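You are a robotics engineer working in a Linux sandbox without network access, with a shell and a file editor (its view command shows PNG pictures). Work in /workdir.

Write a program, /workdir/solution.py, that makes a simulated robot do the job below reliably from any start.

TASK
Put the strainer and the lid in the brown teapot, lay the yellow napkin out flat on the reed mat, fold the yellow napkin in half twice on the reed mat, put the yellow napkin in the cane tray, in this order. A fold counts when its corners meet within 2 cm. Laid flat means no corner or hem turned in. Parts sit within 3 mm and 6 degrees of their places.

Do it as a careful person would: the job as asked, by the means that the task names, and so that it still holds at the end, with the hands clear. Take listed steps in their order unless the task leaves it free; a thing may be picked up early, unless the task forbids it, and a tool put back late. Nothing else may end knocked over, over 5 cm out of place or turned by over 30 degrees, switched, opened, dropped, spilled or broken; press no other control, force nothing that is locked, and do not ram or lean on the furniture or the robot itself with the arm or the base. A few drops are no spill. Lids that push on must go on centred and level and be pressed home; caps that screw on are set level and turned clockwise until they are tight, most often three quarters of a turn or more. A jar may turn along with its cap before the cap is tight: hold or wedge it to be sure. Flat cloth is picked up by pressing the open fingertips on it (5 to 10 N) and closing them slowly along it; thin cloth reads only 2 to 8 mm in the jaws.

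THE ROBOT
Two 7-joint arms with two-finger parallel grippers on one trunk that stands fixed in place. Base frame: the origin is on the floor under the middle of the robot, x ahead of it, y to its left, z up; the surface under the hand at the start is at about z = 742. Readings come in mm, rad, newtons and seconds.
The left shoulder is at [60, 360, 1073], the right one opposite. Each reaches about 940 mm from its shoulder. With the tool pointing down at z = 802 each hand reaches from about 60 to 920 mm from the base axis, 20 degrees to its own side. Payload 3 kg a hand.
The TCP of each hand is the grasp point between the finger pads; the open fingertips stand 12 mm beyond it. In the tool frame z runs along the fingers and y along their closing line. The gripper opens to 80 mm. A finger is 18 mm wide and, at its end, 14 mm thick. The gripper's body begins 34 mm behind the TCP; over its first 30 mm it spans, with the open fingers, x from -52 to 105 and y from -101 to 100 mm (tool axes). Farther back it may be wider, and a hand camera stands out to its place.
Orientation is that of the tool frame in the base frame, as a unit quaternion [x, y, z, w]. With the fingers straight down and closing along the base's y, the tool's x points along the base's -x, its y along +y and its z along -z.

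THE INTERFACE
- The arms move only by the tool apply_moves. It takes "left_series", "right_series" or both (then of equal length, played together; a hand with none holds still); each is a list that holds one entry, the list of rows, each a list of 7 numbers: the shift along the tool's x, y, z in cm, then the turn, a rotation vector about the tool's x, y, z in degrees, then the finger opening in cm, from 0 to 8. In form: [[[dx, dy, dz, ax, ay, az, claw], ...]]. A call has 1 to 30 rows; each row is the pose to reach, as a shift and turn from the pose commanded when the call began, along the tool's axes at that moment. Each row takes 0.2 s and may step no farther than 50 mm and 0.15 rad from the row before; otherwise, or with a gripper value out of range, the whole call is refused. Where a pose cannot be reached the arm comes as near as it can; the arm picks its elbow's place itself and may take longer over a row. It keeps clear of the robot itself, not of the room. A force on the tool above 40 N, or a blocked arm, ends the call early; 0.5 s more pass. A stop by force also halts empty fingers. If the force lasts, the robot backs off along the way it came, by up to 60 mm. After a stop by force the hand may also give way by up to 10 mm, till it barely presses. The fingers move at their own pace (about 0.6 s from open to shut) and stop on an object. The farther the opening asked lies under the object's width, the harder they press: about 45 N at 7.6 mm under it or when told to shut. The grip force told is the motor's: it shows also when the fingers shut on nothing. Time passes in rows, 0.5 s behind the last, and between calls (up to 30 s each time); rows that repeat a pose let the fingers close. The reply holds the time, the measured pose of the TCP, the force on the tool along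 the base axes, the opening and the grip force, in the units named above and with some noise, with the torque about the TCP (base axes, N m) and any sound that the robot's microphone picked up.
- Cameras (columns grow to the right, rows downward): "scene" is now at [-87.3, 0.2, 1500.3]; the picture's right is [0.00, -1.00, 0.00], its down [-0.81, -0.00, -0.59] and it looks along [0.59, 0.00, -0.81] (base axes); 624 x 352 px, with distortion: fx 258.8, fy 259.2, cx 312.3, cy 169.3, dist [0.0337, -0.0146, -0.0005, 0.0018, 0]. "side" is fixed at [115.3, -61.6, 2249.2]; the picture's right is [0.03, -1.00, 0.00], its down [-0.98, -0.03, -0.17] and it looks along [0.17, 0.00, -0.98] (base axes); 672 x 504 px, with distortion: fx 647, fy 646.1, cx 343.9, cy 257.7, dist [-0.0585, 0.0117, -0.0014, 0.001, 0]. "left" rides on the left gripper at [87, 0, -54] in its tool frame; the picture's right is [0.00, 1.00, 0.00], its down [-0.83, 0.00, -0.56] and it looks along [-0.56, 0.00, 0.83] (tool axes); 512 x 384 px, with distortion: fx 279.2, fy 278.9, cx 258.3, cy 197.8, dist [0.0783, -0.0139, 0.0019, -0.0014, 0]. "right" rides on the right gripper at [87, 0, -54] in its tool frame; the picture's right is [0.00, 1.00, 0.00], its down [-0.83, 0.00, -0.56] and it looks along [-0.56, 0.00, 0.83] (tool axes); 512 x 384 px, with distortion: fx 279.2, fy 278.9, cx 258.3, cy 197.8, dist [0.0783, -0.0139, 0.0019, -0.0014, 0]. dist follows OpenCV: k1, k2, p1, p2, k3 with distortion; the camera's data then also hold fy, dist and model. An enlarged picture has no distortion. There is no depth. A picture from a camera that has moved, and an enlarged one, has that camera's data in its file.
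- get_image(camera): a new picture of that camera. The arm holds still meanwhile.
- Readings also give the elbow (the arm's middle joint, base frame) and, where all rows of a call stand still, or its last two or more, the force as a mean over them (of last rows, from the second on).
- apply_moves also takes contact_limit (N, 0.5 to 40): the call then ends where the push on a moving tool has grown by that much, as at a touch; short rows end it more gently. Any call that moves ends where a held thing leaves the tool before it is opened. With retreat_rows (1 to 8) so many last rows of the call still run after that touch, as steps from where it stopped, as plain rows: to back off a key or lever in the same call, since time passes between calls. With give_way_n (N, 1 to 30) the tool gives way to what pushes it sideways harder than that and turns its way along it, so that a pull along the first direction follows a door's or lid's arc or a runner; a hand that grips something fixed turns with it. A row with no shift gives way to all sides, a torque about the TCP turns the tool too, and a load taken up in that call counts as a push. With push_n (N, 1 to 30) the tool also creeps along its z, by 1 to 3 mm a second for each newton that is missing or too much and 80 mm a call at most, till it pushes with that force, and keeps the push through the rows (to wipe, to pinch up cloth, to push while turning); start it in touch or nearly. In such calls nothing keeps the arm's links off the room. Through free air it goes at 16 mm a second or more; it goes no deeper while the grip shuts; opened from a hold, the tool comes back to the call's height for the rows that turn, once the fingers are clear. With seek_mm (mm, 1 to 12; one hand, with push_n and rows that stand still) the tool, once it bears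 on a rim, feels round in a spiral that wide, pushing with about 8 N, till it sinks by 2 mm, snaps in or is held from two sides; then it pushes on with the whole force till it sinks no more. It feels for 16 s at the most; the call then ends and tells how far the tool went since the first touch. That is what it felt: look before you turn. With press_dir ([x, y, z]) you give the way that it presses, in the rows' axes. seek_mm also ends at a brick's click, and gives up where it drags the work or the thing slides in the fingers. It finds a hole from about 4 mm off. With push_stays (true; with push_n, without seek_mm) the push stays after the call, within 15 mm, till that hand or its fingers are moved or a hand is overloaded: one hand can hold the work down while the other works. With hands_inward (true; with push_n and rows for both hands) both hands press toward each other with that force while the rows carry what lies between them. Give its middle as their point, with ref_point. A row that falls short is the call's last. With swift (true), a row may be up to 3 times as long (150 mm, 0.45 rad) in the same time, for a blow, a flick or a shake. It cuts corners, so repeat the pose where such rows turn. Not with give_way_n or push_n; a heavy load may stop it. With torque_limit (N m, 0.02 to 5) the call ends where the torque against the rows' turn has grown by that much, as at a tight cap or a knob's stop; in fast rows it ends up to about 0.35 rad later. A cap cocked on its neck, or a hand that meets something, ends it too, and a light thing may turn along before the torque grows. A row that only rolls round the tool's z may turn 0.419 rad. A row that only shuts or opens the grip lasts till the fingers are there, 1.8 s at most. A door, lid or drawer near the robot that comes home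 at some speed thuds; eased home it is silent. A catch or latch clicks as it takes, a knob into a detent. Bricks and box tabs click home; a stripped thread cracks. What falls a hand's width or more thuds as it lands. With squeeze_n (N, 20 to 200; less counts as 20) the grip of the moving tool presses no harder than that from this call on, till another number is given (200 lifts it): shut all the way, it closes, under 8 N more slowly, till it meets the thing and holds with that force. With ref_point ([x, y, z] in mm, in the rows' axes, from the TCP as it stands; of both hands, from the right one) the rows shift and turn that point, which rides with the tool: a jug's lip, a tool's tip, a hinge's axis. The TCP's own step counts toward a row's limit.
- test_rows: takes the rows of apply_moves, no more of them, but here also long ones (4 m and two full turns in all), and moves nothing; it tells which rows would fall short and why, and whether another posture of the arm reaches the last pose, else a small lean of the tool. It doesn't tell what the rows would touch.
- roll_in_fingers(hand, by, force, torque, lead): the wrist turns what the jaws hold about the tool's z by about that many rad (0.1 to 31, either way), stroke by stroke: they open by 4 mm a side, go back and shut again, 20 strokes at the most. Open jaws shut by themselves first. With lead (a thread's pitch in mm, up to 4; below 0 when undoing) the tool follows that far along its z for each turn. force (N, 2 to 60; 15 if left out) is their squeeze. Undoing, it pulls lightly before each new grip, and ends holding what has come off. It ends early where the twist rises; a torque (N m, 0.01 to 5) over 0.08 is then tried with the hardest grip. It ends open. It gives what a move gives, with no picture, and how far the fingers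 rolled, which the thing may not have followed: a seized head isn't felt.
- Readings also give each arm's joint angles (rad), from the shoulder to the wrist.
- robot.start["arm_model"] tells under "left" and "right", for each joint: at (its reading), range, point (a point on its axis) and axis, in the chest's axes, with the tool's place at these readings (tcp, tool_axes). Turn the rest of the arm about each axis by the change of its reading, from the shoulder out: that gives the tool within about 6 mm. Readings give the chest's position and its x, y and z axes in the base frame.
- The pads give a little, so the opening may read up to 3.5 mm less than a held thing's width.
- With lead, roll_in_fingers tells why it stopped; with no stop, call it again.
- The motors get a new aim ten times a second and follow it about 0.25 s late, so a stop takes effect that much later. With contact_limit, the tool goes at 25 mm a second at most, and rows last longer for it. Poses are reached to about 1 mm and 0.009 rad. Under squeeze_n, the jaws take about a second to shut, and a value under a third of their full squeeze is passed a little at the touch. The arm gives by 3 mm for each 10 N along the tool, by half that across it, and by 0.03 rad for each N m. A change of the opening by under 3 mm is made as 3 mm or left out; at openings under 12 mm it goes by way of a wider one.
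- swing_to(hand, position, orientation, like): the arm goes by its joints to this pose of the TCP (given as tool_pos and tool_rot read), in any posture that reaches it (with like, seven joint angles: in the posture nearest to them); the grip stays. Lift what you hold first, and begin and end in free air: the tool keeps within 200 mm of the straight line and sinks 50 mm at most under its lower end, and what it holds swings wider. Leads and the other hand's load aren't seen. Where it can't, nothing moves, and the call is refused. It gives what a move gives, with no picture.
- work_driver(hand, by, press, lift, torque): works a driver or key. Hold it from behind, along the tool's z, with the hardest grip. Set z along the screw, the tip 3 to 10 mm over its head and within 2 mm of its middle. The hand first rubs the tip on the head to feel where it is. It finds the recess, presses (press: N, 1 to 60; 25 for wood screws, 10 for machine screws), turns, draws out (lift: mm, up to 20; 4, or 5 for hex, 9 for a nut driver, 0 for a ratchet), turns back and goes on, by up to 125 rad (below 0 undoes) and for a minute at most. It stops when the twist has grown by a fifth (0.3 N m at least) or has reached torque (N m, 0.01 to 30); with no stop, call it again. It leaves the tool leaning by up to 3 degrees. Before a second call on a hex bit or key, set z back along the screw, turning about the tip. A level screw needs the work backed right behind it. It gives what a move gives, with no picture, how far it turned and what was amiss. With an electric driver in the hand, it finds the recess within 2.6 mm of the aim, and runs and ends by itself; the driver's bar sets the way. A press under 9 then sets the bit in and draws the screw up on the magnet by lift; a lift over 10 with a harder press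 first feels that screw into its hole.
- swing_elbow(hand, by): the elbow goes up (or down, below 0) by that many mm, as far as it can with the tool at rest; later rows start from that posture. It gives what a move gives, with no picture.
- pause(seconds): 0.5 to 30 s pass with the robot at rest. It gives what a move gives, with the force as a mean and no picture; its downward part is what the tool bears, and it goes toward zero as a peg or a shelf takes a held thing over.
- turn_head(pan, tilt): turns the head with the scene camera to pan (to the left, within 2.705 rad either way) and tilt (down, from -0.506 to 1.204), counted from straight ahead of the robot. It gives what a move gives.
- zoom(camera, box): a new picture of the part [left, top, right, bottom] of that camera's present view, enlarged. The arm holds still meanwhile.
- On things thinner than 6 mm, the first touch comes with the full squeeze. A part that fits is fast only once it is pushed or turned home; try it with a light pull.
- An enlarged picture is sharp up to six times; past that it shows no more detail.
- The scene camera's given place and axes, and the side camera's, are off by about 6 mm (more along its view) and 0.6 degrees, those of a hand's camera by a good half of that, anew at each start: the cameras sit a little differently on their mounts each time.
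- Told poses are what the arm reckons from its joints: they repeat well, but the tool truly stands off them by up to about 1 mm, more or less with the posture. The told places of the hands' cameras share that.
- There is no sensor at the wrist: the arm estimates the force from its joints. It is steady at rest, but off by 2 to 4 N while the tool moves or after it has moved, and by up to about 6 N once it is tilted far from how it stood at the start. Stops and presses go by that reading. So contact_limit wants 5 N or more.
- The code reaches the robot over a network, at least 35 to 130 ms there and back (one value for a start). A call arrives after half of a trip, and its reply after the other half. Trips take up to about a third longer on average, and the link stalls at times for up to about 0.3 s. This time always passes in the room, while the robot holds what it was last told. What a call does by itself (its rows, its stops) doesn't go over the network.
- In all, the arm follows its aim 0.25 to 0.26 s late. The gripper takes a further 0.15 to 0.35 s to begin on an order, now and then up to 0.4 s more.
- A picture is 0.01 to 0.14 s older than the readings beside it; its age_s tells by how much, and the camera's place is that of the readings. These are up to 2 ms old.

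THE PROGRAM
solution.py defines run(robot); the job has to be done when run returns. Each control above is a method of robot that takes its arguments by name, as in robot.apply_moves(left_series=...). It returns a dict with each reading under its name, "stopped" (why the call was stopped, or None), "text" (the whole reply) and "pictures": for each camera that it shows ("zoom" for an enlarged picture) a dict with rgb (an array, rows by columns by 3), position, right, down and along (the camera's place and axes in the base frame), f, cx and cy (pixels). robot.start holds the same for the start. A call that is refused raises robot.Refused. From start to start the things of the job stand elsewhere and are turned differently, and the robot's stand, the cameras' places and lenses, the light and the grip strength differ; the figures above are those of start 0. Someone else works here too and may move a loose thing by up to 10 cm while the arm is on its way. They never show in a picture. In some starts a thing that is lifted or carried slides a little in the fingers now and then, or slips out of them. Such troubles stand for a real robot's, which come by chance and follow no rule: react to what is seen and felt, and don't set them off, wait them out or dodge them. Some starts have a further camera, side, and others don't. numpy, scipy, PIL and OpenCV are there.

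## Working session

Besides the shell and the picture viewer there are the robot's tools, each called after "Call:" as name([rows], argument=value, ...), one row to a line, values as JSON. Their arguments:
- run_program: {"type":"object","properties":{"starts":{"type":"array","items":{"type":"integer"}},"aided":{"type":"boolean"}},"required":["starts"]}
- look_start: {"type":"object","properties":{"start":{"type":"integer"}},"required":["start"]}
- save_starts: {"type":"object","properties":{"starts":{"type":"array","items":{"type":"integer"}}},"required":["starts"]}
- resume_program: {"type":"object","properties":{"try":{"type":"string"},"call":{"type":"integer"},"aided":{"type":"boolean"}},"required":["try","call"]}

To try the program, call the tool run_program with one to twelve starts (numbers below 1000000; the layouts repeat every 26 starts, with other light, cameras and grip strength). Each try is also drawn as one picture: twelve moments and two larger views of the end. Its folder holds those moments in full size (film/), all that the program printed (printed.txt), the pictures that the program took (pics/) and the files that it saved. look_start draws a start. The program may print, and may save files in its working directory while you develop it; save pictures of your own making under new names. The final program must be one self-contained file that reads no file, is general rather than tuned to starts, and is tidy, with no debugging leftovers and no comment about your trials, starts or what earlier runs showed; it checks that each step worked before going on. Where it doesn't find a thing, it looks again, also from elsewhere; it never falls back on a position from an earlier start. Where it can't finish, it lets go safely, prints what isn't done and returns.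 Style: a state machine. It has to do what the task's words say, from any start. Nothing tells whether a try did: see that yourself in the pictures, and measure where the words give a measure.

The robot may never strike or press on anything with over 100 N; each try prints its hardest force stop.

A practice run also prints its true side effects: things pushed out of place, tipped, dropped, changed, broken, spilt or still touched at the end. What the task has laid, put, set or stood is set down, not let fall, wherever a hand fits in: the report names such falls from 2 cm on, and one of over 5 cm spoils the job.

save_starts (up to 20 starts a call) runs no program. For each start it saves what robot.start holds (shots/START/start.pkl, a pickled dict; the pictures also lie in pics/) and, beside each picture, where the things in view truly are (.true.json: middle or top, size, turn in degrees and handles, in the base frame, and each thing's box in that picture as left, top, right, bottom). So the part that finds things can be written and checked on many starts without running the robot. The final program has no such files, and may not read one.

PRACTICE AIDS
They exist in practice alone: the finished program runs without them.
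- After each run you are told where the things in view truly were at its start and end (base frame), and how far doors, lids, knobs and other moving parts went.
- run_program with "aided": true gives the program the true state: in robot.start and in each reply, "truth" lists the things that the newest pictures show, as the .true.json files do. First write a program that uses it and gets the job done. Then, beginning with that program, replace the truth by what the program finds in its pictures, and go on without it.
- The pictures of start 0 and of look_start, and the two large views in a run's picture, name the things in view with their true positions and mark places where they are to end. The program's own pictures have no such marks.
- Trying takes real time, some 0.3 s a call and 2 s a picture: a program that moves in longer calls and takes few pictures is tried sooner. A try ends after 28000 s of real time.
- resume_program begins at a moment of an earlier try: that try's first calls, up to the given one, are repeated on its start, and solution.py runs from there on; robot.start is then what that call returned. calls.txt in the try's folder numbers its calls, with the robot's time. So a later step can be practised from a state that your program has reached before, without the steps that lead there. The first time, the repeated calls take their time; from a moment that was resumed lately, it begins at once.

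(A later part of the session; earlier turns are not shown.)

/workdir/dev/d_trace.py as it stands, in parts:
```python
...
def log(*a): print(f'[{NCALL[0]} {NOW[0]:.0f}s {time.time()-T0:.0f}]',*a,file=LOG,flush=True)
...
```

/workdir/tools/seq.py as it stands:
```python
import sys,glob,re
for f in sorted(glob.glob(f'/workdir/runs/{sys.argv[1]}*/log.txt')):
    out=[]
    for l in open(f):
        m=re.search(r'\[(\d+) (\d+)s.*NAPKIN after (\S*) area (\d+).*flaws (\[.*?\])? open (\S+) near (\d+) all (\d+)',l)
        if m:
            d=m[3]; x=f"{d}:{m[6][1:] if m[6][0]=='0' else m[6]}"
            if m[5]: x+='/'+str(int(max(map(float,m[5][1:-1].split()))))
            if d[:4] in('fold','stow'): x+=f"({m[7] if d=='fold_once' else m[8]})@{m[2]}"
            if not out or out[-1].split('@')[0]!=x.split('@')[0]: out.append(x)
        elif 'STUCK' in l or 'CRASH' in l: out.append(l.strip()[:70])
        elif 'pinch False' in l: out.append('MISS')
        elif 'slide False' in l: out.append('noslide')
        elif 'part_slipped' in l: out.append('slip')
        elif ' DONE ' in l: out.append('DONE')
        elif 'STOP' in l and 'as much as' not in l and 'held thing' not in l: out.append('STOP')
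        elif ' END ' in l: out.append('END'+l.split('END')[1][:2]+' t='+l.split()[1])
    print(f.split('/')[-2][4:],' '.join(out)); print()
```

```bash
cd /workdir; sed -n '/STATE fold_once/,/\[270 /p' runs/080_start175/log.txt | cut -c1-260 | grep -v "STAGE\|  pot \|  tray \|gap\|STATE check" | head -80; grep -h "STOP" runs/0[6-8]*/log.txt | grep "passed its limit" | wc -l; grep -l "passed its limit" runs/0[5-8]*/log.txt
```

```text
[137 249s 533] STATE fold_once
[137 249s 533]    QUAD [[353.8, -171.2], [650.3, -175.5], [655.7, 119.8], [359.0, 125.8]]
[141 258s 551]    left left False 8.7 [[358.7, 111.8], [-1.0, 0.017]]
[142 258s 552]    left right False 8.7 [[354.1, -157.2], [-1.0, 0.017]]
[143 260s 559]    lift True [(1.8, 20.8), (8.3, 7.3)] open 0.92 near 264 all 389 [[648, -175, 743], [651, 119, 743], [396, 120, 773], [386, -162, 772]]
[145 271s 590]    fold spread [506.  -26.1] []
[145 271s 590] STATE spread
[147 276s 597] NAPKIN after fold_once area 101 box [294.  297.2] flaws [-4.5 -8.5 -8.  -7.8 -6.1 -8.2 -7.5 -3.8] open 0.98 near 293 all 414 [[647, -176, 743], [651, 119, 743], [364, 126, 749], [354, -163, 744]] L[294 296 292 293 415 416]
[147 276s 597] STATE smooth
[147 276s 597] STATE fold_once
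[147 276s 597]    QUAD [[352.5, -168.0], [646.4, -176.8], [652.3, 118.7], [359.9, 125.1]]
[150 283s 611]    STOP stopped in row 8 (right hand): the force on the tool passed its limit at 40 N (the reading [21.6, 26.0]
[150 283s 611]    move False {'left': (0.0, 0.0), 'right': (0.0, 0.0)}
[152 286s 620]    fold spread [369.9 -21.4] []
[152 286s 620] STATE spread
[156 293s 630] NAPKIN after fold_once area 102 box [294.9 297.2] flaws [-5.1 -8.9 -8.3 -7.4 -6.9 -7.8 -5.5 -3.7] open 0.99 near 294 all 413 [[646, -177, 743], [651, 118, 743], [364, 124, 750], [352, -164, 743]] L[294 295 294 292 415 416]
[156 293s 630] STATE smooth
[156 293s 631] STATE fold_once
[156 293s 631]    QUAD [[351.4, -168.7], [645.0, -176.7], [650.9, 118.4], [357.2, 123.4]]
[159 300s 647]    STOP stopped in row 7 (right hand): the force on the tool passed its limit at 40 N (the reading [30.4, 28.3]
[159 300s 647]    move False {'left': (0.0, 0.0), 'right': (0.0, 0.0)}
[161 302s 656]    fold spread [367. -23.] []
[161 302s 656] STATE spread
[163 310s 664]    SWING right True
[164 311s 666]    SWING left True
[167 313s 671] NAPKIN after fold_once area 102 box [294.8 297.9] flaws [ 5.  -9.1 -9.3 -8.1 -6.7 -8.5 -4.5 -1.4] open 0.98 near 288 all 410 [[636, -180, 743], [647, 114, 743], [361, 124, 752], [349, -158, 747]] L[296 295 293 294 419 415]
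[167 313s 671] STATE smooth
[167 313s 671] STATE comb
[170 321s 690]    slide True [468.5 -26.6] 87.32402077322028 [-140.    -0.8]
[171 323s 692] STATE centre
[173 329s 707]    slide True [438.4 -32.6] 87.32402077322028 [153.2   0. ]
[173 329s 707] STATE spread
[175 334s 713] NAPKIN after comb0 area 102 box [295.9 297.5] flaws [ 3.8 -8.7 -8.5 -7.8 -6.  -8.3 -4.8 -4.3] open 0.99 near 289 all 412 [[647, -182, 743], [660, 110, 743], [372, 124, 752], [359, -159, 744]] L[297 293 296 294 419 416]
[175 334s 713] STATE smooth
[175 334s 713] STATE comb
[178 342s 731]    slide True [480.3 -28.3] 87.14063284594411 [-148.4    1. ]
[179 344s 734] STATE centre
[181 350s 751]    slide True [441.7 -32.9] 87.14063284594411 [149.9   0. ]
[181 350s 751] STATE spread
[183 354s 758] NAPKIN after comb0 area 102 box [296.3 297. ] flaws [ 2.8 -8.7 -8.4 -7.5 -6.1 -8.5 -4.9 -4.6] open 0.99 near 289 all 412 [[647, -182, 743], [659, 111, 743], [371, 124, 752], [359, -159, 744]] L[297 295 296 294 419 417]
[183 354s 758] STATE smooth
[183 354s 758] STATE iron
[186 361s 769]    press [(0.2, 3.4), (0.3, 3.0)]
[187 364s 781] STATE spread
[189 370s 790] NAPKIN after iron0 area 103 box [296.7 297.9] flaws [ 1.1 -9.  -8.3 -7.7 -7.2 -8.7 -5.  -4.3] open 0.99 near 289 all 412 [[646, -183, 743], [659, 111, 743], [371, 124, 752], [358, -162, 743]] L[296 295 295 294 419 416]
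[189 370s 790] STATE smooth
[189 370s 790] STATE fold_once
[189 370s 790]    QUAD [[349.0, -170.1], [645.2, -183.5], [659.4, 111.1], [364.4, 123.1]]
[192 377s 804]    STOP stopped in row 8 (right hand): the force on the tool passed its limit at 40 N (the reading [26.5, 23.3]
[192 377s 804]    move False {'left': (0.0, 0.0), 'right': (0.0, 0.0)}
[194 380s 816]    fold spread [373.1 -23.9] []
[194 380s 816] STATE spread
[198 391s 830]    SWING right True
[199 391s 831] NAPKIN after fold_once area 102 box [295.3 297.7] flaws [ 2.4 -9.4 -8.8 -8.  -6.4 -8.8 -4.1 -2.7] open 0.98 near 288 all 409 [[639, -185, 743], [653, 110, 743], [369, 122, 754], [352, -159, 743]] L[294 296 292 292 417 414]
[199 391s 831] STATE smooth
[199 391s 831] STATE comb
[202 399s 845]    slide True [473.7 -28.8] 86.80585187943393 [-139.4    1.6]
[203 401s 847] STATE centre
[205 407s 862]    slide True [444.  -33.3] 86.80585187943392 [147.5   0. ]
[205 407s 862] STATE spread
[207 411s 867] NAPKIN after comb0 area 102 box [296.3 297.7] flaws [ 1.6 -8.8 -8.5 -6.9 -6.3 -8.8 -4.5 -3.7] open 0.98 near 292 all 411 [[650, -182, 743], [661, 111, 743], [374, 123, 754], [359, -163, 743]] L[297 294 296 294 419 416]
[207 411s 867] STATE smooth
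[207 411s 867] STATE fold_once
[207 411s 867]    QUAD [[352.1, -170.4], [648.5, -182.2], [662.0, 111.3], [366.0, 122.9]]
[210 418s 880]    STOP stopped in row 9 (left hand): the force on the tool passed its limit at 40 N (the readings [13.3, 21.8]
[210 418s 880]    move False {'left': (0.0, 0.0), 'right': (0.0, 0.0)}
[211 419s 882]    STOP stopped in row 1 (right hand): the force on the tool passed its limit at 40 N (the reading [2.9, 12.0]
[211 419s 882]    move False {'left': (0.0, 0.0), 'right': (0.0, 0.0)}
[212 420s 886]    fold spread [376.5 -25.2] []
[212 420s 886] STATE spread
[216 430s 900]    SWING left True
[217 430s 901] NAPKIN after fold_once area 101 box [293.2 298.5] flaws [ 4.3 -9.1 -9.  -8.  -6.2 -8.8 -4.7 -4.3] open 0.97 near 282 all 407 [[639, -187, 743], [656, 107, 743], [375, 122, 754], [362, -157, 743]] L[288 296 290 293 413 412]
[217 430s 901] STATE smooth
[217 430s 901] STATE lay_again
[217 430s 901] STATE choose_hanging
[218 430s 909]    TEST ['right hand would fall short: row 12, 13, 18, 19, 20 (row 12: the arm would meet the other arm; short by 2.0 mm and 0.576 rad; another posture of the arm reaches the last ']
[219 430s 912] STATE lay
[221 436s 921]    press [(0.4, 6.1), (-0.1, 9.8)]
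[224 441s 937]    lift True [(1.8, 24.1), (2.7, 3.3)] 
[224 441s 937]    pinch True [(array([ 619. , -165.2]), -139, 0, 1), (array([ 381.6, -149.5]), -49, 0, 1)] [1.8, 2.7]
10
runs/053_start109/log.txt
runs/053_start124/log.txt
runs/053_start127/log.txt
runs/054_start131/log.txt
runs/054_start140/log.txt
runs/066_start137/log.txt
runs/067_start155/log.txt
runs/080_start172/log.txt
runs/080_start175/log.txt
```

```bash
cd /workdir; ls runs/080_start175 | head -30; grep -n "passed its limit" -B2 -A6 runs/080_start175/calls.txt | cut -c1-600 | head -60
```

```text
calls.txt
film
film.png
log.txt
memo0011_find_part.pkl
memo0034_find_part.pkl
memo0053_find_part.pkl
memo0083_spread.pkl
memo0095_spread.pkl
memo0106_spread.pkl
memo0117_spread.pkl
memo0124_spread.pkl
memo0129_spread.pkl
memo0135_spread.pkl
memo0145_spread.pkl
memo0152_spread.pkl
memo0161_spread.pkl
memo0173_spread.pkl
memo0181_spread.pkl
memo0187_spread.pkl
memo0194_spread.pkl
memo0205_spread.pkl
memo0212_spread.pkl
memo0228_spread.pkl
memo0237_spread.pkl
memo0243_spread.pkl
memo0247_spread.pkl
memo0258_check_fold.pkl
memo0266_check_fold.pkl
memo0278_check_fold.pkl
```

```bash
cd /workdir; sed -n '148,152p;157,160p' runs/080_start175/calls.txt | cut -c1-900; for r in 067_start155 066_start137 054_start131 054_start140 053_start109; do grep -h "passed its limit" -B3 runs/$r/log.txt | cut -c1-250; done; cat runs/080_start175/printed.txt | tail -5; ls runs/080_start175 | tail -5
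```

```text
148 276.2 s test_rows
149 280.9 s apply_moves
150 282.9 s apply_moves
151 284.4 s apply_moves
152 286.0 s apply_moves
157 292.8 s test_rows
158 297.7 s apply_moves
159 299.6 s apply_moves
160 301.0 s apply_moves
[95 164s 321] STATE choose_hanging
[96 164s 321] STATE lay
[98 168s 333]    press [(0.0, 2.9), (1.2, 4.8)]
[99 170s 342]    STOP stopped in row 2 (right hand): the force on the tool passed its limit at 40 N (the reading [2.2, 2.0]
--
[119 214s 512] STATE iron
[120 214s 514]    TEST ['left hand would fall short: row 25, 26, 27, 30 (row 25: the arm would meet the other arm; short by 14.0 mm and 0.0 rad; no clear posture reaches the last pose from here)']
[123 222s 528]    press [(-0.6, 2.2), (0.2, 7.1)]
[124 225s 538]    STOP stopped in row 10 (left hand): the force on the tool passed its limit at 40 N (the reading [13.7, 44.0]
[20 338s 181] OWN stroked [1 3 6] [0 0 5] [ 4  2 24] [ 9 -4 26] 3D 23 76.2
[21 340s 189] OWN up [0 3 7] [0 0 5] [-2  3 22] [ 7 -3 27] 3D 23 76.2
[23 342s 194] OWN down [0 3 6] [0 0 5] [-2  3 22] [ 7 -3 26] 3D 22 4.6
[24 346s 208]    STOP stopped in row 9 (right hand): the force on the tool passed its limit at 40 N (the reading [79.9, 48.5]
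[234 434s 1110] STATE fold_again
[234 434s 1110]    QUAD [[351.3, 84.1], [596.7, -95.3], [677.2, 23.4], [448.8, 197.3]]
[234 434s 1110]    STAGE start {"C": [[675.0, 28.0, 743.0], [677.0, 22.0, 744.0], [450.0, 195.0, 743.0], [451.0, 198.0, 743.0]], "L": [560.7, 52.5, 1087.5], "R": [599.4, -440.2, 960.6], "o": [79.6, 80.1]}
[237 444s 1135]    STOP stopped in row 9 (right hand): the force on the tool passed its limit at 40 N (the reading [14.0, 7.3]
[190 373s 1069] NAPKIN after stow area 29 box [155.2 171.4] flaws  open 0.27 near 199 all 203 [[522, -233, 760], [398, -389, 755], [520, -227, 747], [520, -228, 748]] 
[190 373s 1069] STATE choose_hanging
[190 373s 1069] STATE drag
[193 381s 1087]    STOP stopped in row 2 (left hand): the force on the tool passed its limit at 40 N (the readings [44.1, 80.1]
--
[200 391s 1112] STATE drag
[203 399s 1124]    move False {'left': (0.0, 0.0)}
[203 399s 1124]    press [(15.1, 33.3)]
[204 400s 1132]    STOP stopped in row 2 (left hand): the force on the tool passed its limit at 43 N (the readings [1.0, 80.1]
[259 516s 1620] STATE choose_hanging
[260 516s 1623] STATE lay
[262 525s 1642]    press [(0.7, 7.6), (0.7, 5.4)]
[263 526s 1656]    STOP stopped in row 3 (right hand): the force on the tool passed its limit at 40 N (the reading [6.1, 2.7]
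steps 5 t 628.0
v0274_fold_again_right.pkl
v0281_check_fold_napkin.pkl
v0282_check_fold_close.pkl
v0293_check_stowed_napkin.pkl
v0294_check_stowed_close.pkl
```

```bash
cd /workdir; cat tools/spread.py; python3 tools/spread.py '080_*' fold_again,stow; python3 tools/spread.py '067_*' fold_again,stow
```

```text
import sys; sys.path.insert(0,'/workdir/tools')
from common import *
ns=allns(); globals().update({k:ns[k] for k in('unit','dist','across','crossing','Table')})
ims=[]; rows=[]
for run in sys.argv[1].split(','):
  for r in sorted(glob.glob(f'/workdir/runs/{run}')):
    for f in sorted(glob.glob(r+'/v*check_*napkin.pkl')):
        d=ld(ns,f)
        if d['did'] not in sys.argv[2].split(','): continue
        Cn=np.array(d['truth']['yellow napkin']['own_corners'],float)
        t=Table(None,None); t.mat,t.tray,t.tray_yaw=d['mat'],d['tray'],d['tray_yaw']
        o=t.napkin_in(d['v'],d['c'],280); m,s,l=o.box()
        if np.linalg.norm(l)>200: continue
        ref=np.median(Cn[:,:2],0); a,b=(unit(x)*np.sign(x@(m-ref)) for x in(s,l))
        corner=m-(a*np.linalg.norm(s)+b*np.linalg.norm(l))/2
        (h1,p1),(h2,p2)=o.top_hem(corner,a,b),o.top_hem(corner,b,a)
        raw=crossing(h1,h2); top=o.plan.lifted(raw,9)
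        tips=[o.edge[np.argmin(o.edge@w)] for w in(a+.4*b,b+.4*a)]
        P=np.array([top,*tips]); est=np.linalg.norm(P[:,None]-P,axis=-1).max()
        D2=np.linalg.norm(Cn[:,None,:2]-Cn[:,:2],axis=-1).max(); D3=np.linalg.norm(Cn[:,None]-Cn,axis=-1).max()
        name=r.split('/')[-1][:3]+'_'+r.split('start')[-1]+' '+d['did'][-5:]
        print(name,f'plain {p1:.3f} {p2:.3f} est {est:.0f} true2 {D2:.0f} true3 {D3:.0f} top-nearest {np.linalg.norm(Cn[:,:2]-top,axis=1).min():.0f} box',np.linalg.norm([s,l],axis=1).round())
        p=ns['Plan'](d['v'],d['c'],115,t.floor(d['c'])+1,230/240); im=bgr(p.rgb*1.)
        px=lambda q:tuple(map(int,p.pixels(q).round()))
        for h in(h1,h2): cv2.line(im,px(h[0]),px(h[0]+130*h[1]),(255,0,0),1)
        for c in Cn: cv2.circle(im,px(c),2,(0,0,255),-1)
        for q in tips: cv2.circle(im,px(q),3,(0,160,0),1)
        im=np.ascontiguousarray(im[::-1,::-1]); label(im,name); label(im,f'{min(p1,p2):.3f} e{est:.0f} t{D2:.0f}/{D3:.0f}',232); ims.append(im)
sheet(ims[:40],8)
080_165 again plain 0.115 0.119 est 17 true2 20 true3 24 top-nearest 3 box [154. 157.]
080_165 stow plain 0.115 0.116 est 17 true2 19 true3 23 top-nearest 2 box [149. 158.]
080_165 stow plain 0.099 0.109 est 36 true2 34 true3 38 top-nearest 1 box [158. 158.]
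080_165 again plain 0.116 0.113 est 7 true2 11 true3 18 top-nearest 5 box [151. 154.]
080_165 stow plain 0.116 0.119 est 19 true2 15 true3 21 top-nearest 5 box [146. 155.]
080_166 again plain 0.115 0.112 est 22 true2 16 true3 16 top-nearest 2 box [154. 156.]
080_166 again plain 0.125 0.125 est 27 true2 15 true3 19 top-nearest 8 box [152. 155.]
080_167 again plain 0.101 0.099 est 17 true2 13 true3 17 top-nearest 4 box [156. 157.]
080_167 stow plain 0.102 0.102 est 22 true2 17 true3 18 top-nearest 6 box [151. 156.]
080_168 again plain 0.114 0.111 est 23 true2 26 true3 27 top-nearest 2 box [153. 158.]
080_169 again plain 0.115 0.109 est 11 true2 11 true3 16 top-nearest 2 box [150. 152.]
080_169 stow plain 0.104 0.101 est 22 true2 26 true3 30 top-nearest 3 box [151. 154.]
080_170 again plain 0.106 0.104 est 11 true2 16 true3 20 top-nearest 1 box [154. 155.]
080_170 stow plain 0.103 0.101 est 10 true2 12 true3 18 top-nearest 2 box [149. 153.]
080_171 again plain 0.097 0.097 est 12 true2 17 true3 21 top-nearest 7 box [154. 155.]
080_171 stow plain 0.096 0.101 est 19 true2 25 true3 28 top-nearest 6 box [150. 153.]
080_172 again plain 0.114 0.103 est 18 true2 21 true3 23 top-nearest 4 box [153. 155.]
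080_172 stow plain 0.114 0.113 est 23 true2 23 true3 24 top-nearest 4 box [149. 157.]
080_173 again plain 0.113 0.110 est 11 true2 13 true3 14 top-nearest 3 box [151. 153.]
080_173 stow plain 0.108 0.113 est 18 true2 17 true3 18 top-nearest 4 box [148. 154.]
080_175 again plain 0.104 0.106 est 4 true2 10 true3 12 top-nearest 2 box [154. 157.]
080_175 stow plain 0.114 0.116 est 14 true2 16 true3 18 top-nearest 3 box [148. 156.]
080_176 again plain 0.115 0.111 est 3 true2 9 true3 13 top-nearest 2 box [150. 153.]
080_176 stow plain 0.111 0.111 est 4 true2 9 true3 13 top-nearest 3 box [150. 152.]
080_176 stow plain 0.118 0.109 est 12 true2 15 true3 17 top-nearest 4 box [146. 152.]
067_153 again plain 0.108 0.114 est 10 true2 20 true3 20 top-nearest 5 box [154. 159.]
067_153 stow plain 0.115 0.111 est 18 true2 15 true3 17 top-nearest 3 box [151. 158.]
067_154 again plain 0.006 0.090 est 7 true2 169 true3 170 top-nearest 6 box [158. 160.]
067_154 stow plain 0.096 0.007 est 8 true2 167 true3 167 top-nearest 5 box [152. 161.]
067_155 again plain 0.092 0.098 est 20 true2 17 true3 18 top-nearest 3 box [154. 155.]
067_155 stow plain 0.099 0.090 est 15 true2 19 true3 25 top-nearest 5 box [146. 150.]
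067_156 again plain 0.112 0.113 est 17 true2 32 true3 32 top-nearest 6 box [154. 155.]
067_156 stow plain 0.118 0.126 est 17 true2 33 true3 33 top-nearest 5 box [153. 154.]
067_157 again plain 0.109 0.108 est 7 true2 6 true3 14 top-nearest 2 box [151. 155.]
067_157 stow plain 0.106 0.104 est 20 true2 19 true3 23 top-nearest 6 box [149. 156.]
067_159 again plain 0.008 0.005 est 6 true2 139 true3 139 top-nearest 1 box [152. 160.]
067_159 stow plain 0.103 0.104 est 23 true2 31 true3 32 top-nearest 3 box [147. 159.]
067_160 again plain 0.098 0.098 est 7 true2 20 true3 22 top-nearest 5 box [154. 161.]
067_160 stow plain 0.102 0.106 est 18 true2 15 true3 18 top-nearest 5 box [143. 159.]
067_161 again plain 0.108 0.105 est 7 true2 9 true3 16 top-nearest 2 box [152. 155.]
067_161 stow plain 0.119 0.114 est 13 true2 16 true3 23 top-nearest 4 box [153. 159.]
067_162 again plain 0.123 0.120 est 20 true2 16 true3 21 top-nearest 4 box [157. 157.]
067_162 stow plain 0.121 0.123 est 29 true2 31 true3 35 top-nearest 5 box [150. 155.]
067_163 again plain 0.111 0.115 est 17 true2 13 true3 17 top-nearest 4 box [156. 157.]
067_163 stow plain 0.124 0.123 est 15 true2 15 true3 21 top-nearest 5 box [151. 158.]
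067_164 again plain 0.116 0.115 est 19 true2 13 true3 16 top-nearest 4 box [154. 156.]
067_164 stow plain 0.116 0.119 est 15 true2 13 true3 15 top-nearest 3 box [153. 156.]
```

```bash
cd /workdir; cat tools/layers.py; python3 tools/layers.py '080_*'; python3 tools/seq.py 080
```

```text
import sys,glob,re,json,numpy as np
def i(v): return '('+','.join(f'{x:.0f}' for x in v)+')'
for run in sys.argv[1].split(','):
  for f in sorted(glob.glob(f'/workdir/runs/{run}*/log.txt')):
    st={}; kind=None
    for l in open(f):
        if 'STATE fold_' in l: kind=l.split()[-1]; st={} if kind=='fold_again' else st
        if ' QUAD ' in l: Q=np.array(json.loads(l.split('QUAD')[1]))
        if ' STAGE ' in l:
            m=re.search(r'STAGE (\S+) (.*)',l); S={k:np.array(v) for k,v in json.loads(m[2]).items()}
            if kind=='fold_once':
                if m[1]=='start': near=np.argsort(S['C'][:,0])[:2]
                continue
            st[m[1]]=S
            if m[1]!='stowed' or 'open' not in st: continue
            d=Q[1:3].mean(0)-Q[[0,3]].mean(0); d/=np.linalg.norm(d); C0=st['start']['C']; o=np.argsort(C0[:,:2]@d); src,dst=o[:2],o[2:]
            s=np.array([-d[1],d[0]]); s*=np.sign(s@(C0[:,:2].mean(0)-Q.mean(0)))
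            order=[*sorted(dst,key=lambda k:k in near),*sorted(src,key=lambda k:k not in near)]
            out=[f.split('start')[1].split('/')[0]]
            for k in('done','scooped','stowed'):
                C=st[k]['C'][order]; dd,ss=d,s
                if k=='stowed': dd=np.array([0,1.]); ss=np.array([np.sign(C[:,0].mean()-S['R'][0]),0])
                R=C-C[0]; out+=['|',k[:4],'v',i(R[1:,:2]@dd),'u',i(R[1:,:2]@ss),'z',i(R[1:,2])] if k!='arc7' else ['z',i(C[2:,2]-st[k]['R'][2])]
            print(*out,'base moved',i([(st['scooped']['C'][order[0]]-st['done']['C'][order[0]])[:2]@d]),'jaw',st['scooped']['o'][1],S['o'][1],'head',round(np.degrees(np.arctan2(d[1],d[0]))))
165 | done v (3,1,-15) u (-1,9,7) z (4,13,17) | scoo v (3,1,-15) u (-1,9,6) z (4,13,17) | stow v (3,-7,-13) u (2,6,-9) z (4,13,17) base moved (7) jaw 43.2 43.2 head 34
165 | done v (3,1,-15) u (-1,9,7) z (4,13,17) | scoo v (3,0,-15) u (-1,9,4) z (5,15,17) | stow v (-13,-22,-33) u (3,14,10) z (5,14,15) base moved (20) jaw 4.0 24.0 head 34
165 | done v (5,8,1) u (2,6,11) z (1,0,14) | scoo v (6,11,3) u (2,6,10) z (0,-2,14) | stow v (4,6,-6) u (1,3,12) z (0,0,14) base moved (10) jaw 2.8 23.6 head 34
167 | done v (-6,-9,-11) u (4,7,7) z (-2,2,11) | scoo v (-6,-7,-10) u (4,7,6) z (-2,2,10) | stow v (-15,-14,-16) u (6,10,7) z (-9,-5,3) base moved (9) jaw 2.8 23.6 head 35
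169 | done v (-3,-7,-11) u (-7,1,-1) z (0,11,12) | scoo v (-2,-7,-13) u (-6,3,-0) z (0,11,12) | stow v (-4,-17,-26) u (-5,3,1) z (1,14,14) base moved (19) jaw 2.7 23.7 head 34
170 | done v (1,15,8) u (7,4,3) z (2,12,12) | scoo v (1,16,7) u (7,4,2) z (2,12,12) | stow v (0,10,-2) u (8,6,6) z (2,14,12) base moved (15) jaw 2.7 23.8 head 35
171 | done v (1,-5,-14) u (-3,2,4) z (2,12,14) | scoo v (1,-5,-14) u (-3,2,3) z (2,12,13) | stow v (-7,-13,-24) u (-4,4,7) z (3,13,13) base moved (13) jaw 2.6 23.8 head -34
172 | done v (5,2,-15) u (-4,0,2) z (3,10,14) | scoo v (5,4,-14) u (-4,0,2) z (3,10,14) | stow v (5,-1,-17) u (-4,3,3) z (3,8,11) base moved (21) jaw 7.8 23.8 head 35
173 | done v (1,-4,-7) u (-7,4,-1) z (5,6,12) | scoo v (2,-5,-6) u (-7,5,-2) z (4,5,11) | stow v (-1,-11,-14) u (-6,8,1) z (6,5,12) base moved (8) jaw 2.4 23.6 head 34
175 | done v (1,4,-1) u (-3,6,4) z (5,3,11) | scoo v (1,4,-4) u (-3,7,3) z (5,3,10) | stow v (0,2,-14) u (-2,6,5) z (7,6,11) base moved (10) jaw 2.6 23.6 head 33
176 | done v (2,6,1) u (-7,2,-3) z (0,9,11) | scoo v (5,7,3) u (-7,2,-4) z (1,10,12) | stow v (8,3,5) u (0,7,0) z (1,10,12) base moved (11) jaw 43.4 43.4 head 35
176 | done v (2,6,1) u (-7,2,-3) z (0,9,11) | scoo v (5,3,-6) u (-7,-0,-4) z (1,10,12) | stow v (-3,-6,-15) u (-2,4,1) z (0,7,8) base moved (27) jaw 3.6 23.8 head 35
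start165 :.23 drag:.37 lay:.79 lay:.93/5 iron3:.93/5 comb6:.96/5 comb3:.95/4 iron3:.93/2 iron4:.93/2 comb4:.94/1 tauten:.98/0 fold_once:.49(14)@324 turn_strip:.5 fold_again:.26(24)@371 stow:.25(23)@394 stow:.26(38)@428 drag:.27 drag:.29 drag:.41 lay:.61 lay:.91/2 iron4:.92/3 iron5:.91/0 tauten:.94/-1 fold_once:.48(14)@640 turn_strip:.49 fold_again:.49(291)@683 fold_again:.26(18)@716 stow:.24(21)@749 END 5 t=752s

start166 :.29 drag:.3 lay:.44 lay:.55 lay:.86/16 tauten:.86/13 tauten:.86/17 lay:.96/13 comb0:.96/14 iron0:.96/14 comb0:.97/-2 tauten:.95/-2 tauten:1.0/-5 fold_once:.49(17)@378 turn_strip:.51 fold_again:.27(16)@429 drag:.21 drag:.23 drag:.21 drag:.35 STOP MISS lay:.35 lay:.57 lay:.71 STOP MISS lay:.71 MISS lay:.69 lay:.86/19 tauten:.91/5 comb4:.92/6 iron4:.94/0 fold_once:.49(22)@760 turn_strip:.5 fold_again:.27(19)@812 drag:.28 END 2 t=871s

start167 :.23 drag:.3 lay:.66 lay:.95/5 comb4:.96/5 iron4:.96/0 tauten:.98/0 fold_once:.5(11)@269 turn_strip:.5 fold_again:.27(17)@320 stow:.24(18)@353 END 5 t=356s

start168 :.2 drag:.34 lay:.42 lay:.59 lay:.63 lay:.9/18 comb2:.93/12 comb0:.93/9 iron0:.95/3 iron6:.96/2 iron3:.96/1 tauten:.96/2 fold_once:.5(23)@375 lay:.5 lay:.45 lay:.89/14 comb0:.92/14 comb4:.93/15 iron0:.94/13 iron4:.95/2 iron6:.95/2 iron3:.93/4 iron2:.93/6 iron2:.93/4 iron2:.93/3 comb2:.95/3 comb3:.95/2 tauten:.97/2 draw_near:.94/1 fold_once:.48(12)@674 turn_strip:.49 fold_again:.48(282)@722 fold_again:.49(285)@754 fold_again:.26(27)@789 drag:.24 drag:.37 END 2 t=871s

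start169 :.21 drag:.38 lay:.69 lay:.97/-5 tauten:1.0/-5 fold_once:.5(10)@250 turn_strip:.5 fold_again:.27(16)@302 stow:.26(30)@336 drag:.48 lay:.47 lay:.46 lay:.47 drag:.46 lay:.46 lay:.44 lay:.47 lay:.45 drag:.35 lay:.5 drag:.41 lay:.76 lay:.81/8 tauten:.81/8 lay:.82/21 tauten:.82/21 lay:.89/14 noslide turn_round:.91/15 comb0:.93/13 iron0:.93/14 comb0:.93/14 iron0:.93/15 END 2 t=866s

start170 :.22 drag:.45 lay:.71 lay:.9/32 comb4:.95/1 iron1:.94/-1 tauten:.98/-1 fold_once:.49(11)@296 turn_strip:.5 fold_again:.26(20)@347 stow:.24(18)@381 END 5 t=384s

start171 slip :.23 drag:.29 lay:.47 lay:.87/12 comb0:.94/-1 tauten:.98/-3 fold_once:.5(15)@285 turn_strip:.5 fold_again:.26(21)@332 stow:.25(28)@372 END 5 t=375s

start172 slip :.24 drag:.34 lay:.32 lay:.36 lay:.58 lay:.64 lay:.91/20 comb6:.94/14 comb2:.94/8 comb4:.94/10 iron4:.94/6 iron2:.97/2 iron3:.97/1 fold_once:.49(11)@429 turn_strip:.49 fold_again:.49(291)@459 STOP fold_again:.5(288)@479 STOP fold_again:.49(283)@506 fold_again:.26(23)@550 stow:.25(24)@584 drag:.16 STOP MISS drag:.16 MISS drag:.16 MISS drag:.16 MISS drag:.16 MISS drag:.16 MISS drag:.16 MISS drag:.16 MISS drag:.16 STOP MISS drag:.16 MISS drag:.16 STOP MISS drag:.16 STOP MISS drag:.16 END 2 t=872s

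start173 :.21 drag:.44 lay:.56 MISS lay:.54 lay:.79 lay:.86/12 comb4:.94/2 iron5:.93/0 tauten:.97/-3 fold_once:.49(16)@339 turn_strip:.5 fold_again:.26(14)@388 stow:.25(18)@423 END 5 t=426s

start174 :.22 drag:.35 lay:.48 lay:.86/7 tauten:.86/8 tauten:.86/9 lay:.62 lay:.6 MISS lay:.59 lay:.58 drag:.38 lay:.75 lay:.9/29 comb4:.94/3 iron7:.86/6 tauten:.93/7 comb6:.93/5 iron3:.93/4 comb3:.95/2 comb6:.94/4 iron3:.94/4 comb3:.95/2 lay:.92/11 comb7:.94/3 iron1:.94/2 tauten:.97/3 iron0:.95/1 fold_once:.49(21)@688 lay:.53 lay:.54 lay:.9/12 comb2:.91/10 comb0:.93/10 iron2:.93/5 comb4:.93/4 END 2 t=860s

start175 slip :.27 drag:.38 lay:.46 lay:.93/4 iron7:.93/0 tauten:.98/-2 tauten:.99/-3 fold_once:.98/-3(293)@276 STOP fold_once:.99/-3(294)@293 STOP fold_once:.98/5(288)@313 comb0:.99/3 comb0:.99/2 iron0:.99/1 STOP fold_once:.98/2(288)@391 comb0:.98/1 STOP STOP fold_once:.97/4(282)@430 lay:.95/23 comb2:.97/13 iron2:.97/0 tauten:.98/-1 fold_once:.49(15)@534 turn_strip:.5 fold_again:.27(12)@592 stow:.26(18)@625 END 5 t=628s

start176 :.26 drag:.42 lay:.53 lay:.72 lay:.94/9 comb2:.96/0 fold_once:.5(11)@273 turn_strip:.5 fold_again:.5(292)@323 fold_again:.25(13)@359 stow:.24(13)@389 stow:.24(17)@424 END 5 t=427s
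```

```bash
cd /workdir; cat > tools/f2.py <<'EOF'
import sys,glob,re,json,numpy as np
def i(v): return '('+','.join(f'{x:3.0f}' for x in v)+')'
rows=[]
for run in sys.argv[1].split(','):
  for f in sorted(glob.glob(f'/workdir/runs/{run}*/log.txt')):
    st={}; kind=None
    for l in open(f):
        if 'STATE fold_' in l: kind=l.split()[-1]; st={} if kind=='fold_again' else st
        if ' QUAD ' in l: Q=np.array(json.loads(l.split('QUAD')[1]))
        if ' STAGE ' in l:
            m=re.search(r'STAGE (\S+) (.*)',l); S={k:np.array(v) for k,v in json.loads(m[2]).items()}
            if kind=='fold_once':
                if m[1]=='start': near=np.argsort(S['C'][:,0])[:2]
                continue
            st[m[1]]=S
            if m[1]!='done' or 'open' not in st or 'grip' not in st: continue
            d=Q[1:3].mean(0)-Q[[0,3]].mean(0); L=np.linalg.norm(d); d/=L; C0=st['start']['C']; o=np.argsort(C0[:,:2]@d); src,dst=o[:2],o[2:]
            s=np.array([-d[1],d[0]]); sg=np.sign(s@(C0[:,:2].mean(0)-Q.mean(0))); s*=sg; h='L' if sg>0 else 'R'
            order=[*sorted(dst,key=lambda k:k in near),*sorted(src,key=lambda k:k not in near)]
            qn,qf=(Q[3],Q[2]) if sg>0 else (Q[0],Q[1])
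            out=[f.split('runs/')[1][:3]+'_'+f.split('start')[1].split('/')[0],h,'o',i(st['grip']['o']),'L',i([L]),'qn',i((C0[order[2:],:2]-qn)@d),'qf',i((C0[order[:2],:2]-qf)@d)]
            for k in('arc7','open','done'):
                C=st[k]['C'][order]; R=C-C[0]
                out+=['|',k,'base',i([(C[0]-C0[order[0]])[:2]@d]),'v',i(R[1:,:2]@d)]
                if k=='arc7': out+=['tip',i((C[2:,:2]-st[k][h][:2])@d),'z',i(C[2:,2]-st[k][h][2])]
            print(*out)
EOF
python3 tools/f2.py 067,080
```

```text
067_153 R o (  3,  3) L (300) qn (  3,  0) qf ( -1, -6) | arc7 base ( -9) v ( -5,-21,-21) tip ( -1, -0) z (  2, -9) | open base ( -9) v ( -5,  9,-13) | done base (-10) v ( -5, 15, 10)
067_154 R o (  2,  3) L (303) qn ( -1, -1) qf ( -6, -4) | arc7 base ( -1) v (  1,-25,-128) tip (  0,-102) z (-11, -3) | open base ( -1) v (  1,-24,-128) | done base ( -2) v (  2,  8,-115)
067_155 R o (  2,  3) L (299) qn ( -2,  5) qf ( -0, -5) | arc7 base ( -0) v (  0,-30,-29) tip ( -1,  0) z (-10,-13) | open base ( -1) v (  1, -5,-19) | done base ( -3) v (  2,  6, -6)
067_156 L o (  3,  3) L (302) qn (  4,  6) qf ( -2,-30) | arc7 base (  6) v (-31,-34,-34) tip ( -1, -1) z (  2,  3) | open base (  7) v (-30, -7,-13) | done base (  5) v (-29,  1,-10)
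067_157 L o (  4,  8) L (295) qn (  3,  3) qf ( -3, -2) | arc7 base (  5) v (  2,-32,-31) tip ( -1, -0) z ( -4, -6) | open base (  9) v (  3, -8,-17) | done base (  7) v (  2,  5,  1)
067_159 R o (  4,  8) L (292) qn (  0, -2) qf (  5, -2) | arc7 base (  1) v ( -3,-39,-135) tip ( -5,-100) z ( -9, -8) | open base (  1) v ( -3, -9,-135) | done base ( -0) v ( -2, -1,-107)
067_160 R o (  2,  3) L (297) qn ( -0, -2) qf ( -1,-11) | arc7 base ( -1) v ( -7,-28,-27) tip ( -1, -0) z ( -4,-12) | open base ( -1) v ( -7,  1,-11) | done base ( -1) v ( -7, 11,  9)
067_161 L o (  3,  2) L (300) qn (  3, -0) qf ( -4,  1) | arc7 base (  2) v (  3,-26,-26) tip (  0, -1) z (  1, -7) | open base (  2) v (  3,  0, -8) | done base ( -0) v (  4,  9,  6)
067_162 R o (  2,  2) L (301) qn (  1,  2) qf ( -2, -8) | arc7 base ( -4) v ( -4,-26,-25) tip ( -2, -1) z ( -6,-13) | open base ( -2) v ( -3, -2,-19) | done base ( -3) v ( -3,  9, -7)
067_163 R o (  3,  3) L (301) qn (  1, -0) qf ( -9, -2) | arc7 base (  2) v (  7,-25,-24) tip ( -1, -0) z ( -7,-12) | open base (  4) v (  7, -5,-18) | done base (  2) v (  7, 10, -3)
067_164 R o (  7,  3) L (297) qn (  1,  3) qf ( -1,  0) | arc7 base ( -0) v (  1,-28,-28) tip ( -0,  0) z ( -3,-11) | open base (  1) v (  2,  6,-13) | done base (  0) v (  2, 10, -3)
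080_165 R o (  3,  3) L (299) qn (  0,  9) qf ( -0, -2) | arc7 base (  3) v (  1,-38,-37) tip ( -2, -1) z ( -7,-13) | open base (  2) v (  3,-13,-28) | done base (  1) v (  3,  1,-15)
080_165 R o (  3,  2) L (293) qn (  5,  0) qf ( -3, -1) | arc7 base ( -2) v (  2,-23,-31) tip (  9,  1) z ( 21, -4) | open base ( -1) v (  4,  7,-14) | done base ( -3) v (  5,  8,  1)
080_166 R o (  3,  3) L (299) qn (  1,  1) qf ( -1, -7) | arc7 base (  1) v ( -1,-33,-33) tip ( -1, -1) z (  8, -2) | open base (  3) v (  1,  3,-10) | done base (  1) v (  1,  9, -7)
080_166 R o (  7,  3) L (300) qn (  3,  3) qf ( -1,-10) | arc7 base (  6) v ( -7,-38,-39) tip ( -1, -2) z ( -2,  4) | open base ( 13) v ( -3,-21,-19) | done base ( 10) v ( -2,-12,-12)
080_167 R o (  8,  3) L (303) qn ( -3,  3) qf ( -4,-11) | arc7 base (  6) v ( -5,-38,-38) tip ( -1, -1) z ( -2, -0) | open base (  9) v ( -7,-28,-24) | done base (  8) v ( -6, -9,-11)
080_168 L o (  3,  2) L (291) qn ( -6, 10) qf ( -3, -5) | arc7 base ( -3) v (  4,-33,-31) tip ( -0,  1) z (-12,-13) | open base ( -8) v (  4, -7,-20) | done base (-10) v (  4, 26, 11)
080_169 R o (  2,  3) L (299) qn (  4,  1) qf ( -1, -5) | arc7 base (  4) v ( -6,-38,-37) tip ( -1, -0) z ( -9,-13) | open base ( -0) v ( -3,-18,-22) | done base ( -1) v ( -3, -7,-11)
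080_170 R o (  2,  3) L (296) qn (  0, -2) qf ( -3, -2) | arc7 base ( -1) v ( -0,-28,-28) tip ( -1, -0) z ( -6,-13) | open base ( -2) v (  1,  2, -3) | done base ( -6) v (  1, 15,  8)
080_171 L o (  3,  2) L (294) qn (  0, -1) qf ( -2, -3) | arc7 base ( 10) v ( -0,-43,-43) tip ( -1, -1) z ( -7, -9) | open base (  7) v (  1,-16,-29) | done base (  7) v (  1, -5,-14)
080_172 R o (  2,  2) L (290) qn ( -5,  3) qf ( -3, -6) | arc7 base ( 14) v ( -0,-64,-50) tip (-15, -0) z ( 18,-12) | open base ( 12) v (  4, -4,-34) | done base (  9) v (  5,  2,-15)
080_173 R o (  2,  2) L (299) qn (  2, -1) qf ( -2,  1) | arc7 base (  3) v (  1,-36,-36) tip ( -1, -0) z (  8, -5) | open base (  2) v (  2, -5,-16) | done base (  0) v (  1, -4, -7)
080_175 R o (  2,  2) L (303) qn (  6,  3) qf ( -2, -2) | arc7 base (  5) v ( -2,-36,-35) tip ( -1, -1) z ( 14, -4) | open base (  5) v ( -1,  3,-13) | done base (  3) v (  1,  4, -1)
080_176 R o (  2,  2) L (292) qn ( -1, -2) qf ( -4, -2) | arc7 base ( -2) v (  3,-31,-32) tip (  0, -0) z ( -1, -6) | open base ( -5) v (  3, -9,-15) | done base ( -7) v (  2,  6,  1)
```

```bash
cd /workdir; python3 tools/stages.py 080 | sed -n '/fold_once/,/fold_again/p'; python3 tools/stages.py 067 | sed -n '/fold_once/,/fold_again/p'; python3 tools/layers.py '067_*'; grep -h "gap" runs/080_start168/log.txt runs/080_start174/log.txt runs/080_start166/log.txt
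```

```text
fold_once
165 V o [2.0, 2.0] len (293,289,291,288) | R tip (0,-16,-12) drag (-2,2) sw (1,1) err (-0,-8,11) | L tip (-0,8,-11) drag (-2,-1) sw (-1,-1) err (-3,-2,11)
165 V o [2.0, 2.0] len (285,279,285,290) | R tip (1,-14,-13) drag (3,0) sw (2,1) err (-8,6,10) | L tip (-0,11,-12) drag (-1,-0) sw (-1,-1) err (2,2,8)
166 V o [2.0, 2.0] len (292,285,293,289) | R tip (-1,-14,-13) drag (2,2) sw (1,-0) err (-11,-1,13) | L tip (0,6,6) drag (3,-1) sw (-2,2) err (3,-6,0)
166 V o [2.0, 2.0] len (274,276,284,284) | R tip (-2,-2,-3) drag (8,3) sw (1,-0) err (-2,1,4) | L tip (0,11,-12) drag (0,1) sw (2,1) err (-9,-4,19)
167 V o [1.9, 1.6] len (280,283,288,281) | R tip (-1,-10,-4) drag (-1,2) sw (1,-5) err (2,-5,1) | L tip (-0,-2,6) drag (0,5) sw (2,-1) err (8,-7,-1)
168 V o [1.7, 2.0] len (285,288,275,279) | R tip (-1,-10,9) drag (3,-1) sw (-2,-0) err (17,-1,0) | L tip (0,2,4) drag (-4,-1) sw (0,0) err (-10,-15,14)
168 V o [2.0, 1.7] len (269,285,289,282) | R tip (-0,-1,8) drag (11,3) sw (1,3) err (-4,1,2) | L tip (-0,12,-12) drag (-0,1) sw (-1,1) err (-4,-0,11)
169 V o [1.5, 2.1] len (293,292,296,295) | R tip (0,-14,-9) drag (1,1) sw (-1,1) err (5,5,6) | L tip (-0,9,-7) drag (-6,2) sw (-0,-4) err (-8,-3,6)
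170 V o [2.0, 1.6] len (282,293,293,290) | R tip (-0,1,8) drag (2,-0) sw (-4,-2) err (3,1,0) | L tip (-1,15,-14) drag (-3,-1) sw (1,-2) err (2,1,11)
171 V o [2.0, 2.0] len (293,295,286,289) | R tip (-0,-10,-11) drag (-3,1) sw (-1,1) err (-9,0,12) | L tip (-0,13,-13) drag (2,-0) sw (-0,-1) err (-6,-1,7)
172 V o [2.0, 2.0] len (293,289,292,289) | R tip (0,-14,-13) drag (-0,1) sw (2,1) err (-1,-2,11) | L tip (-0,6,-5) drag (2,-2) sw (1,-1) err (0,-2,9)
173 V o [1.6, 2.0] len (290,284,289,293) | R tip (-0,-11,2) drag (-3,2) sw (1,1) err (2,1,1) | L tip (0,10,-13) drag (9,-4) sw (-2,-1) err (-12,4,10)
174 V o [2.0, 1.7] len (284,294,266,283) | R tip (1,14,-13) drag (8,2) sw (7,-4) err (11,18,0) | L tip (-1,14,-10) drag (1,-2) sw (-2,1) err (-1,-3,12)
175 V o [2.0, 2.1] len (291,292,290,294) | R tip (-1,-9,-10) drag (-1,-1) sw (0,1) err (0,3,11) | L tip (0,13,-13) drag (1,-3) sw (3,-2) err (-7,0,13)
176 V o [1.7, 2.2] len (282,285,290,289) | R tip (-0,-13,-12) drag (-6,-6) sw (12,1) err (3,5,10) | L tip (0,14,-1) drag (2,-0) sw (6,-2) err (-7,3,0)
fold_again
fold_once
153 V o [1.9, 2.2] len (280,289,284,296) | R tip (-0,-10,-12) drag (3,3) sw (2,2) err (-11,2,11) | L tip (1,4,4) drag (1,1) sw (-3,0) err (2,-5,7)
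154 V o [2.0, 2.0] len (297,288,295,292) | R tip (-1,-16,-12) drag (-5,-0) sw (-1,2) err (4,0,10) | L tip (1,11,-12) drag (5,-1) sw (-3,-0) err (-7,2,4)
155 V o [1.7, 2.2] len (288,290,293,288) | R tip (-1,-17,-13) drag (-0,3) sw (-4,1) err (2,-7,12) | L tip (-0,-2,7) drag (-1,2) sw (-3,-2) err (3,-5,4)
156 V o [1.9, 2.2] len (291,292,267,291) | R tip (0,18,-12) drag (5,-1) sw (-4,-2) err (9,30,2) | L tip (-0,13,-10) drag (-1,-4) sw (-2,0) err (-4,1,8)
157 V o [2.0, 2.0] len (287,285,289,286) | R tip (-0,-7,7) drag (2,0) sw (-2,1) err (-3,-0,1) | L tip (0,9,-12) drag (1,-1) sw (0,-1) err (0,0,12)
159 V o [2.0, 2.0] len (294,296,293,292) | R tip (0,-11,-13) drag (-3,-0) sw (-7,-0) err (-0,2,11) | L tip (0,15,8) drag (1,1) sw (-1,-1) err (22,-9,4)
160 V o [1.8, 1.8] len (285,279,271,291) | R tip (0,-16,-3) drag (0,0) sw (0,2) err (-6,3,4) | L tip (-0,-3,3) drag (2,-1) sw (1,-1) err (-2,-10,4)
161 V o [1.9, 1.9] len (294,294,295,293) | R tip (0,-13,-1) drag (-6,1) sw (-2,1) err (-3,-4,2) | L tip (1,12,-13) drag (6,-2) sw (-1,-0) err (-9,-2,12)
162 V o [2.0, 2.2] len (290,285,295,293) | R tip (-1,-6,-1) drag (2,-0) sw (-4,0) err (-1,-1,7) | L tip (-1,-3,6) drag (4,-0) sw (1,-1) err (2,-5,0)
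163 V o [2.0, 2.2] len (296,283,293,289) | R tip (1,-11,-13) drag (-0,1) sw (-2,2) err (-2,1,10) | L tip (-0,14,-10) drag (5,-2) sw (-0,1) err (-1,7,11)
164 V o [1.9, 1.9] len (290,294,291,290) | R tip (1,-12,-11) drag (3,3) sw (-3,0) err (-1,-1,7) | L tip (0,15,-11) drag (2,-2) sw (-2,1) err (-8,1,12)
fold_again
153 | done v (-5,15,10) u (2,1,-2) z (0,4,8) | scoo v (-3,16,9) u (1,1,-0) z (0,5,8) | stow v (-7,-3,-13) u (2,2,8) z (0,11,8) base moved (9) jaw 5.0 23.8 head 34
154 | done v (2,8,-115) u (-3,11,-106) z (1,5,10) | scoo v (3,9,-85) u (-4,9,-104) z (0,-3,45) | stow v (-3,-3,-134) u (-4,13,-90) z (3,7,16) base moved (11) jaw 8.7 23.8 head 32
155 | done v (2,6,-6) u (-1,5,-7) z (0,11,15) | scoo v (2,7,-8) u (-3,2,-8) z (0,12,15) | stow v (-7,-4,-18) u (-4,1,-7) z (1,13,16) base moved (18) jaw 3.1 24.1 head 34
156 | done v (-29,1,-10) u (12,7,11) z (3,7,3) | scoo v (-31,1,-8) u (8,7,10) z (4,8,5) | stow v (-31,0,-10) u (11,9,14) z (2,8,5) base moved (7) jaw 4.1 23.8 head -34
157 | done v (2,5,1) u (-6,-0,-1) z (0,10,13) | scoo v (3,5,1) u (-5,1,1) z (1,12,14) | stow v (1,-6,-15) u (-4,2,7) z (0,13,13) base moved (6) jaw 2.7 23.8 head -33
159 | done v (-2,-1,-107) u (24,22,-69) z (0,9,3) | scoo v (-3,-2,-99) u (23,21,-80) z (0,9,25) | stow v (-2,-2,-24) u (24,21,19) z (1,9,9) base moved (8) jaw 4.0 24.0 head 34
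160 | done v (-7,11,9) u (-5,-1,7) z (0,8,10) | scoo v (-6,8,4) u (-5,-3,7) z (1,11,12) | stow v (-13,-7,-11) u (-3,1,10) z (-1,9,10) base moved (13) jaw 2.8 23.8 head 34
161 | done v (4,9,6) u (-4,2,3) z (0,8,14) | scoo v (4,8,-1) u (-4,2,4) z (0,9,15) | stow v (3,6,-8) u (-3,4,9) z (0,8,16) base moved (13) jaw 8.0 24.3 head -34
162 | done v (-3,9,-7) u (1,10,12) z (0,13,15) | scoo v (-3,8,-11) u (1,9,9) z (0,13,15) | stow v (-7,-11,-29) u (1,6,10) z (1,16,16) base moved (13) jaw 4.5 24.1 head 34
163 | done v (7,10,-3) u (-0,7,8) z (2,12,13) | scoo v (8,10,-0) u (0,7,8) z (2,13,13) | stow v (-1,-1,-13) u (3,8,7) z (5,17,15) base moved (9) jaw 2.9 24.0 head 33
164 | done v (2,10,-3) u (-3,5,1) z (1,12,13) | scoo v (2,10,-2) u (-3,4,-0) z (2,12,14) | stow v (1,9,-4) u (-3,1,-2) z (2,12,14) base moved (12) jaw 3.5 24.6 head 33
[205 375s 1062]    gap 6.4 [150.6 305.5]
[205 375s 1062]    gap 38.1 [150.6 305.5]
[333 674s 1838]    gap 11.7 [151.1 303.8]
[333 674s 1838]    gap 5.2 [151.1 303.8]
[342 693s 1880]    gap 5.6 [150.9 301.9]
[342 693s 1880]    gap 14.5 [150.9 301.9]
[352 722s 1969]    gap 5.2 [150.3 298.3]
[352 722s 1969]    gap 12.4 [150.3 298.3]
[362 754s 2086]    gap 4.5 [150.5 298.9]
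[362 754s 2086]    gap 13.0 [150.5 298.9]
[374 789s 2222]    gap 24.3 [153.1 158.1]
[348 688s 1861]    gap 9.2 [150.5 302.1]
[348 688s 1861]    gap 23.8 [150.5 302.1]
[189 378s 969]    gap 4.4 [150. 303.]
[189 378s 969]    gap 11.6 [150. 303.]
[196 395s 1010]    gap 12.6 [149.5 302.6]
[196 395s 1010]    gap 7.1 [149.5 302.6]
[208 429s 1129]    gap 21.6 [154.4 155.7]
[358 760s 2163]    gap 7.6 [147.9 303.2]
[358 760s 2163]    gap 11.6 [147.9 303.2]
[365 777s 2200]    gap 10.3 [147.2 303.6]
[365 777s 2200]    gap 12.0 [147.2 303.6]
[377 812s 2350]    gap 27.4 [152.5 155.3]
```

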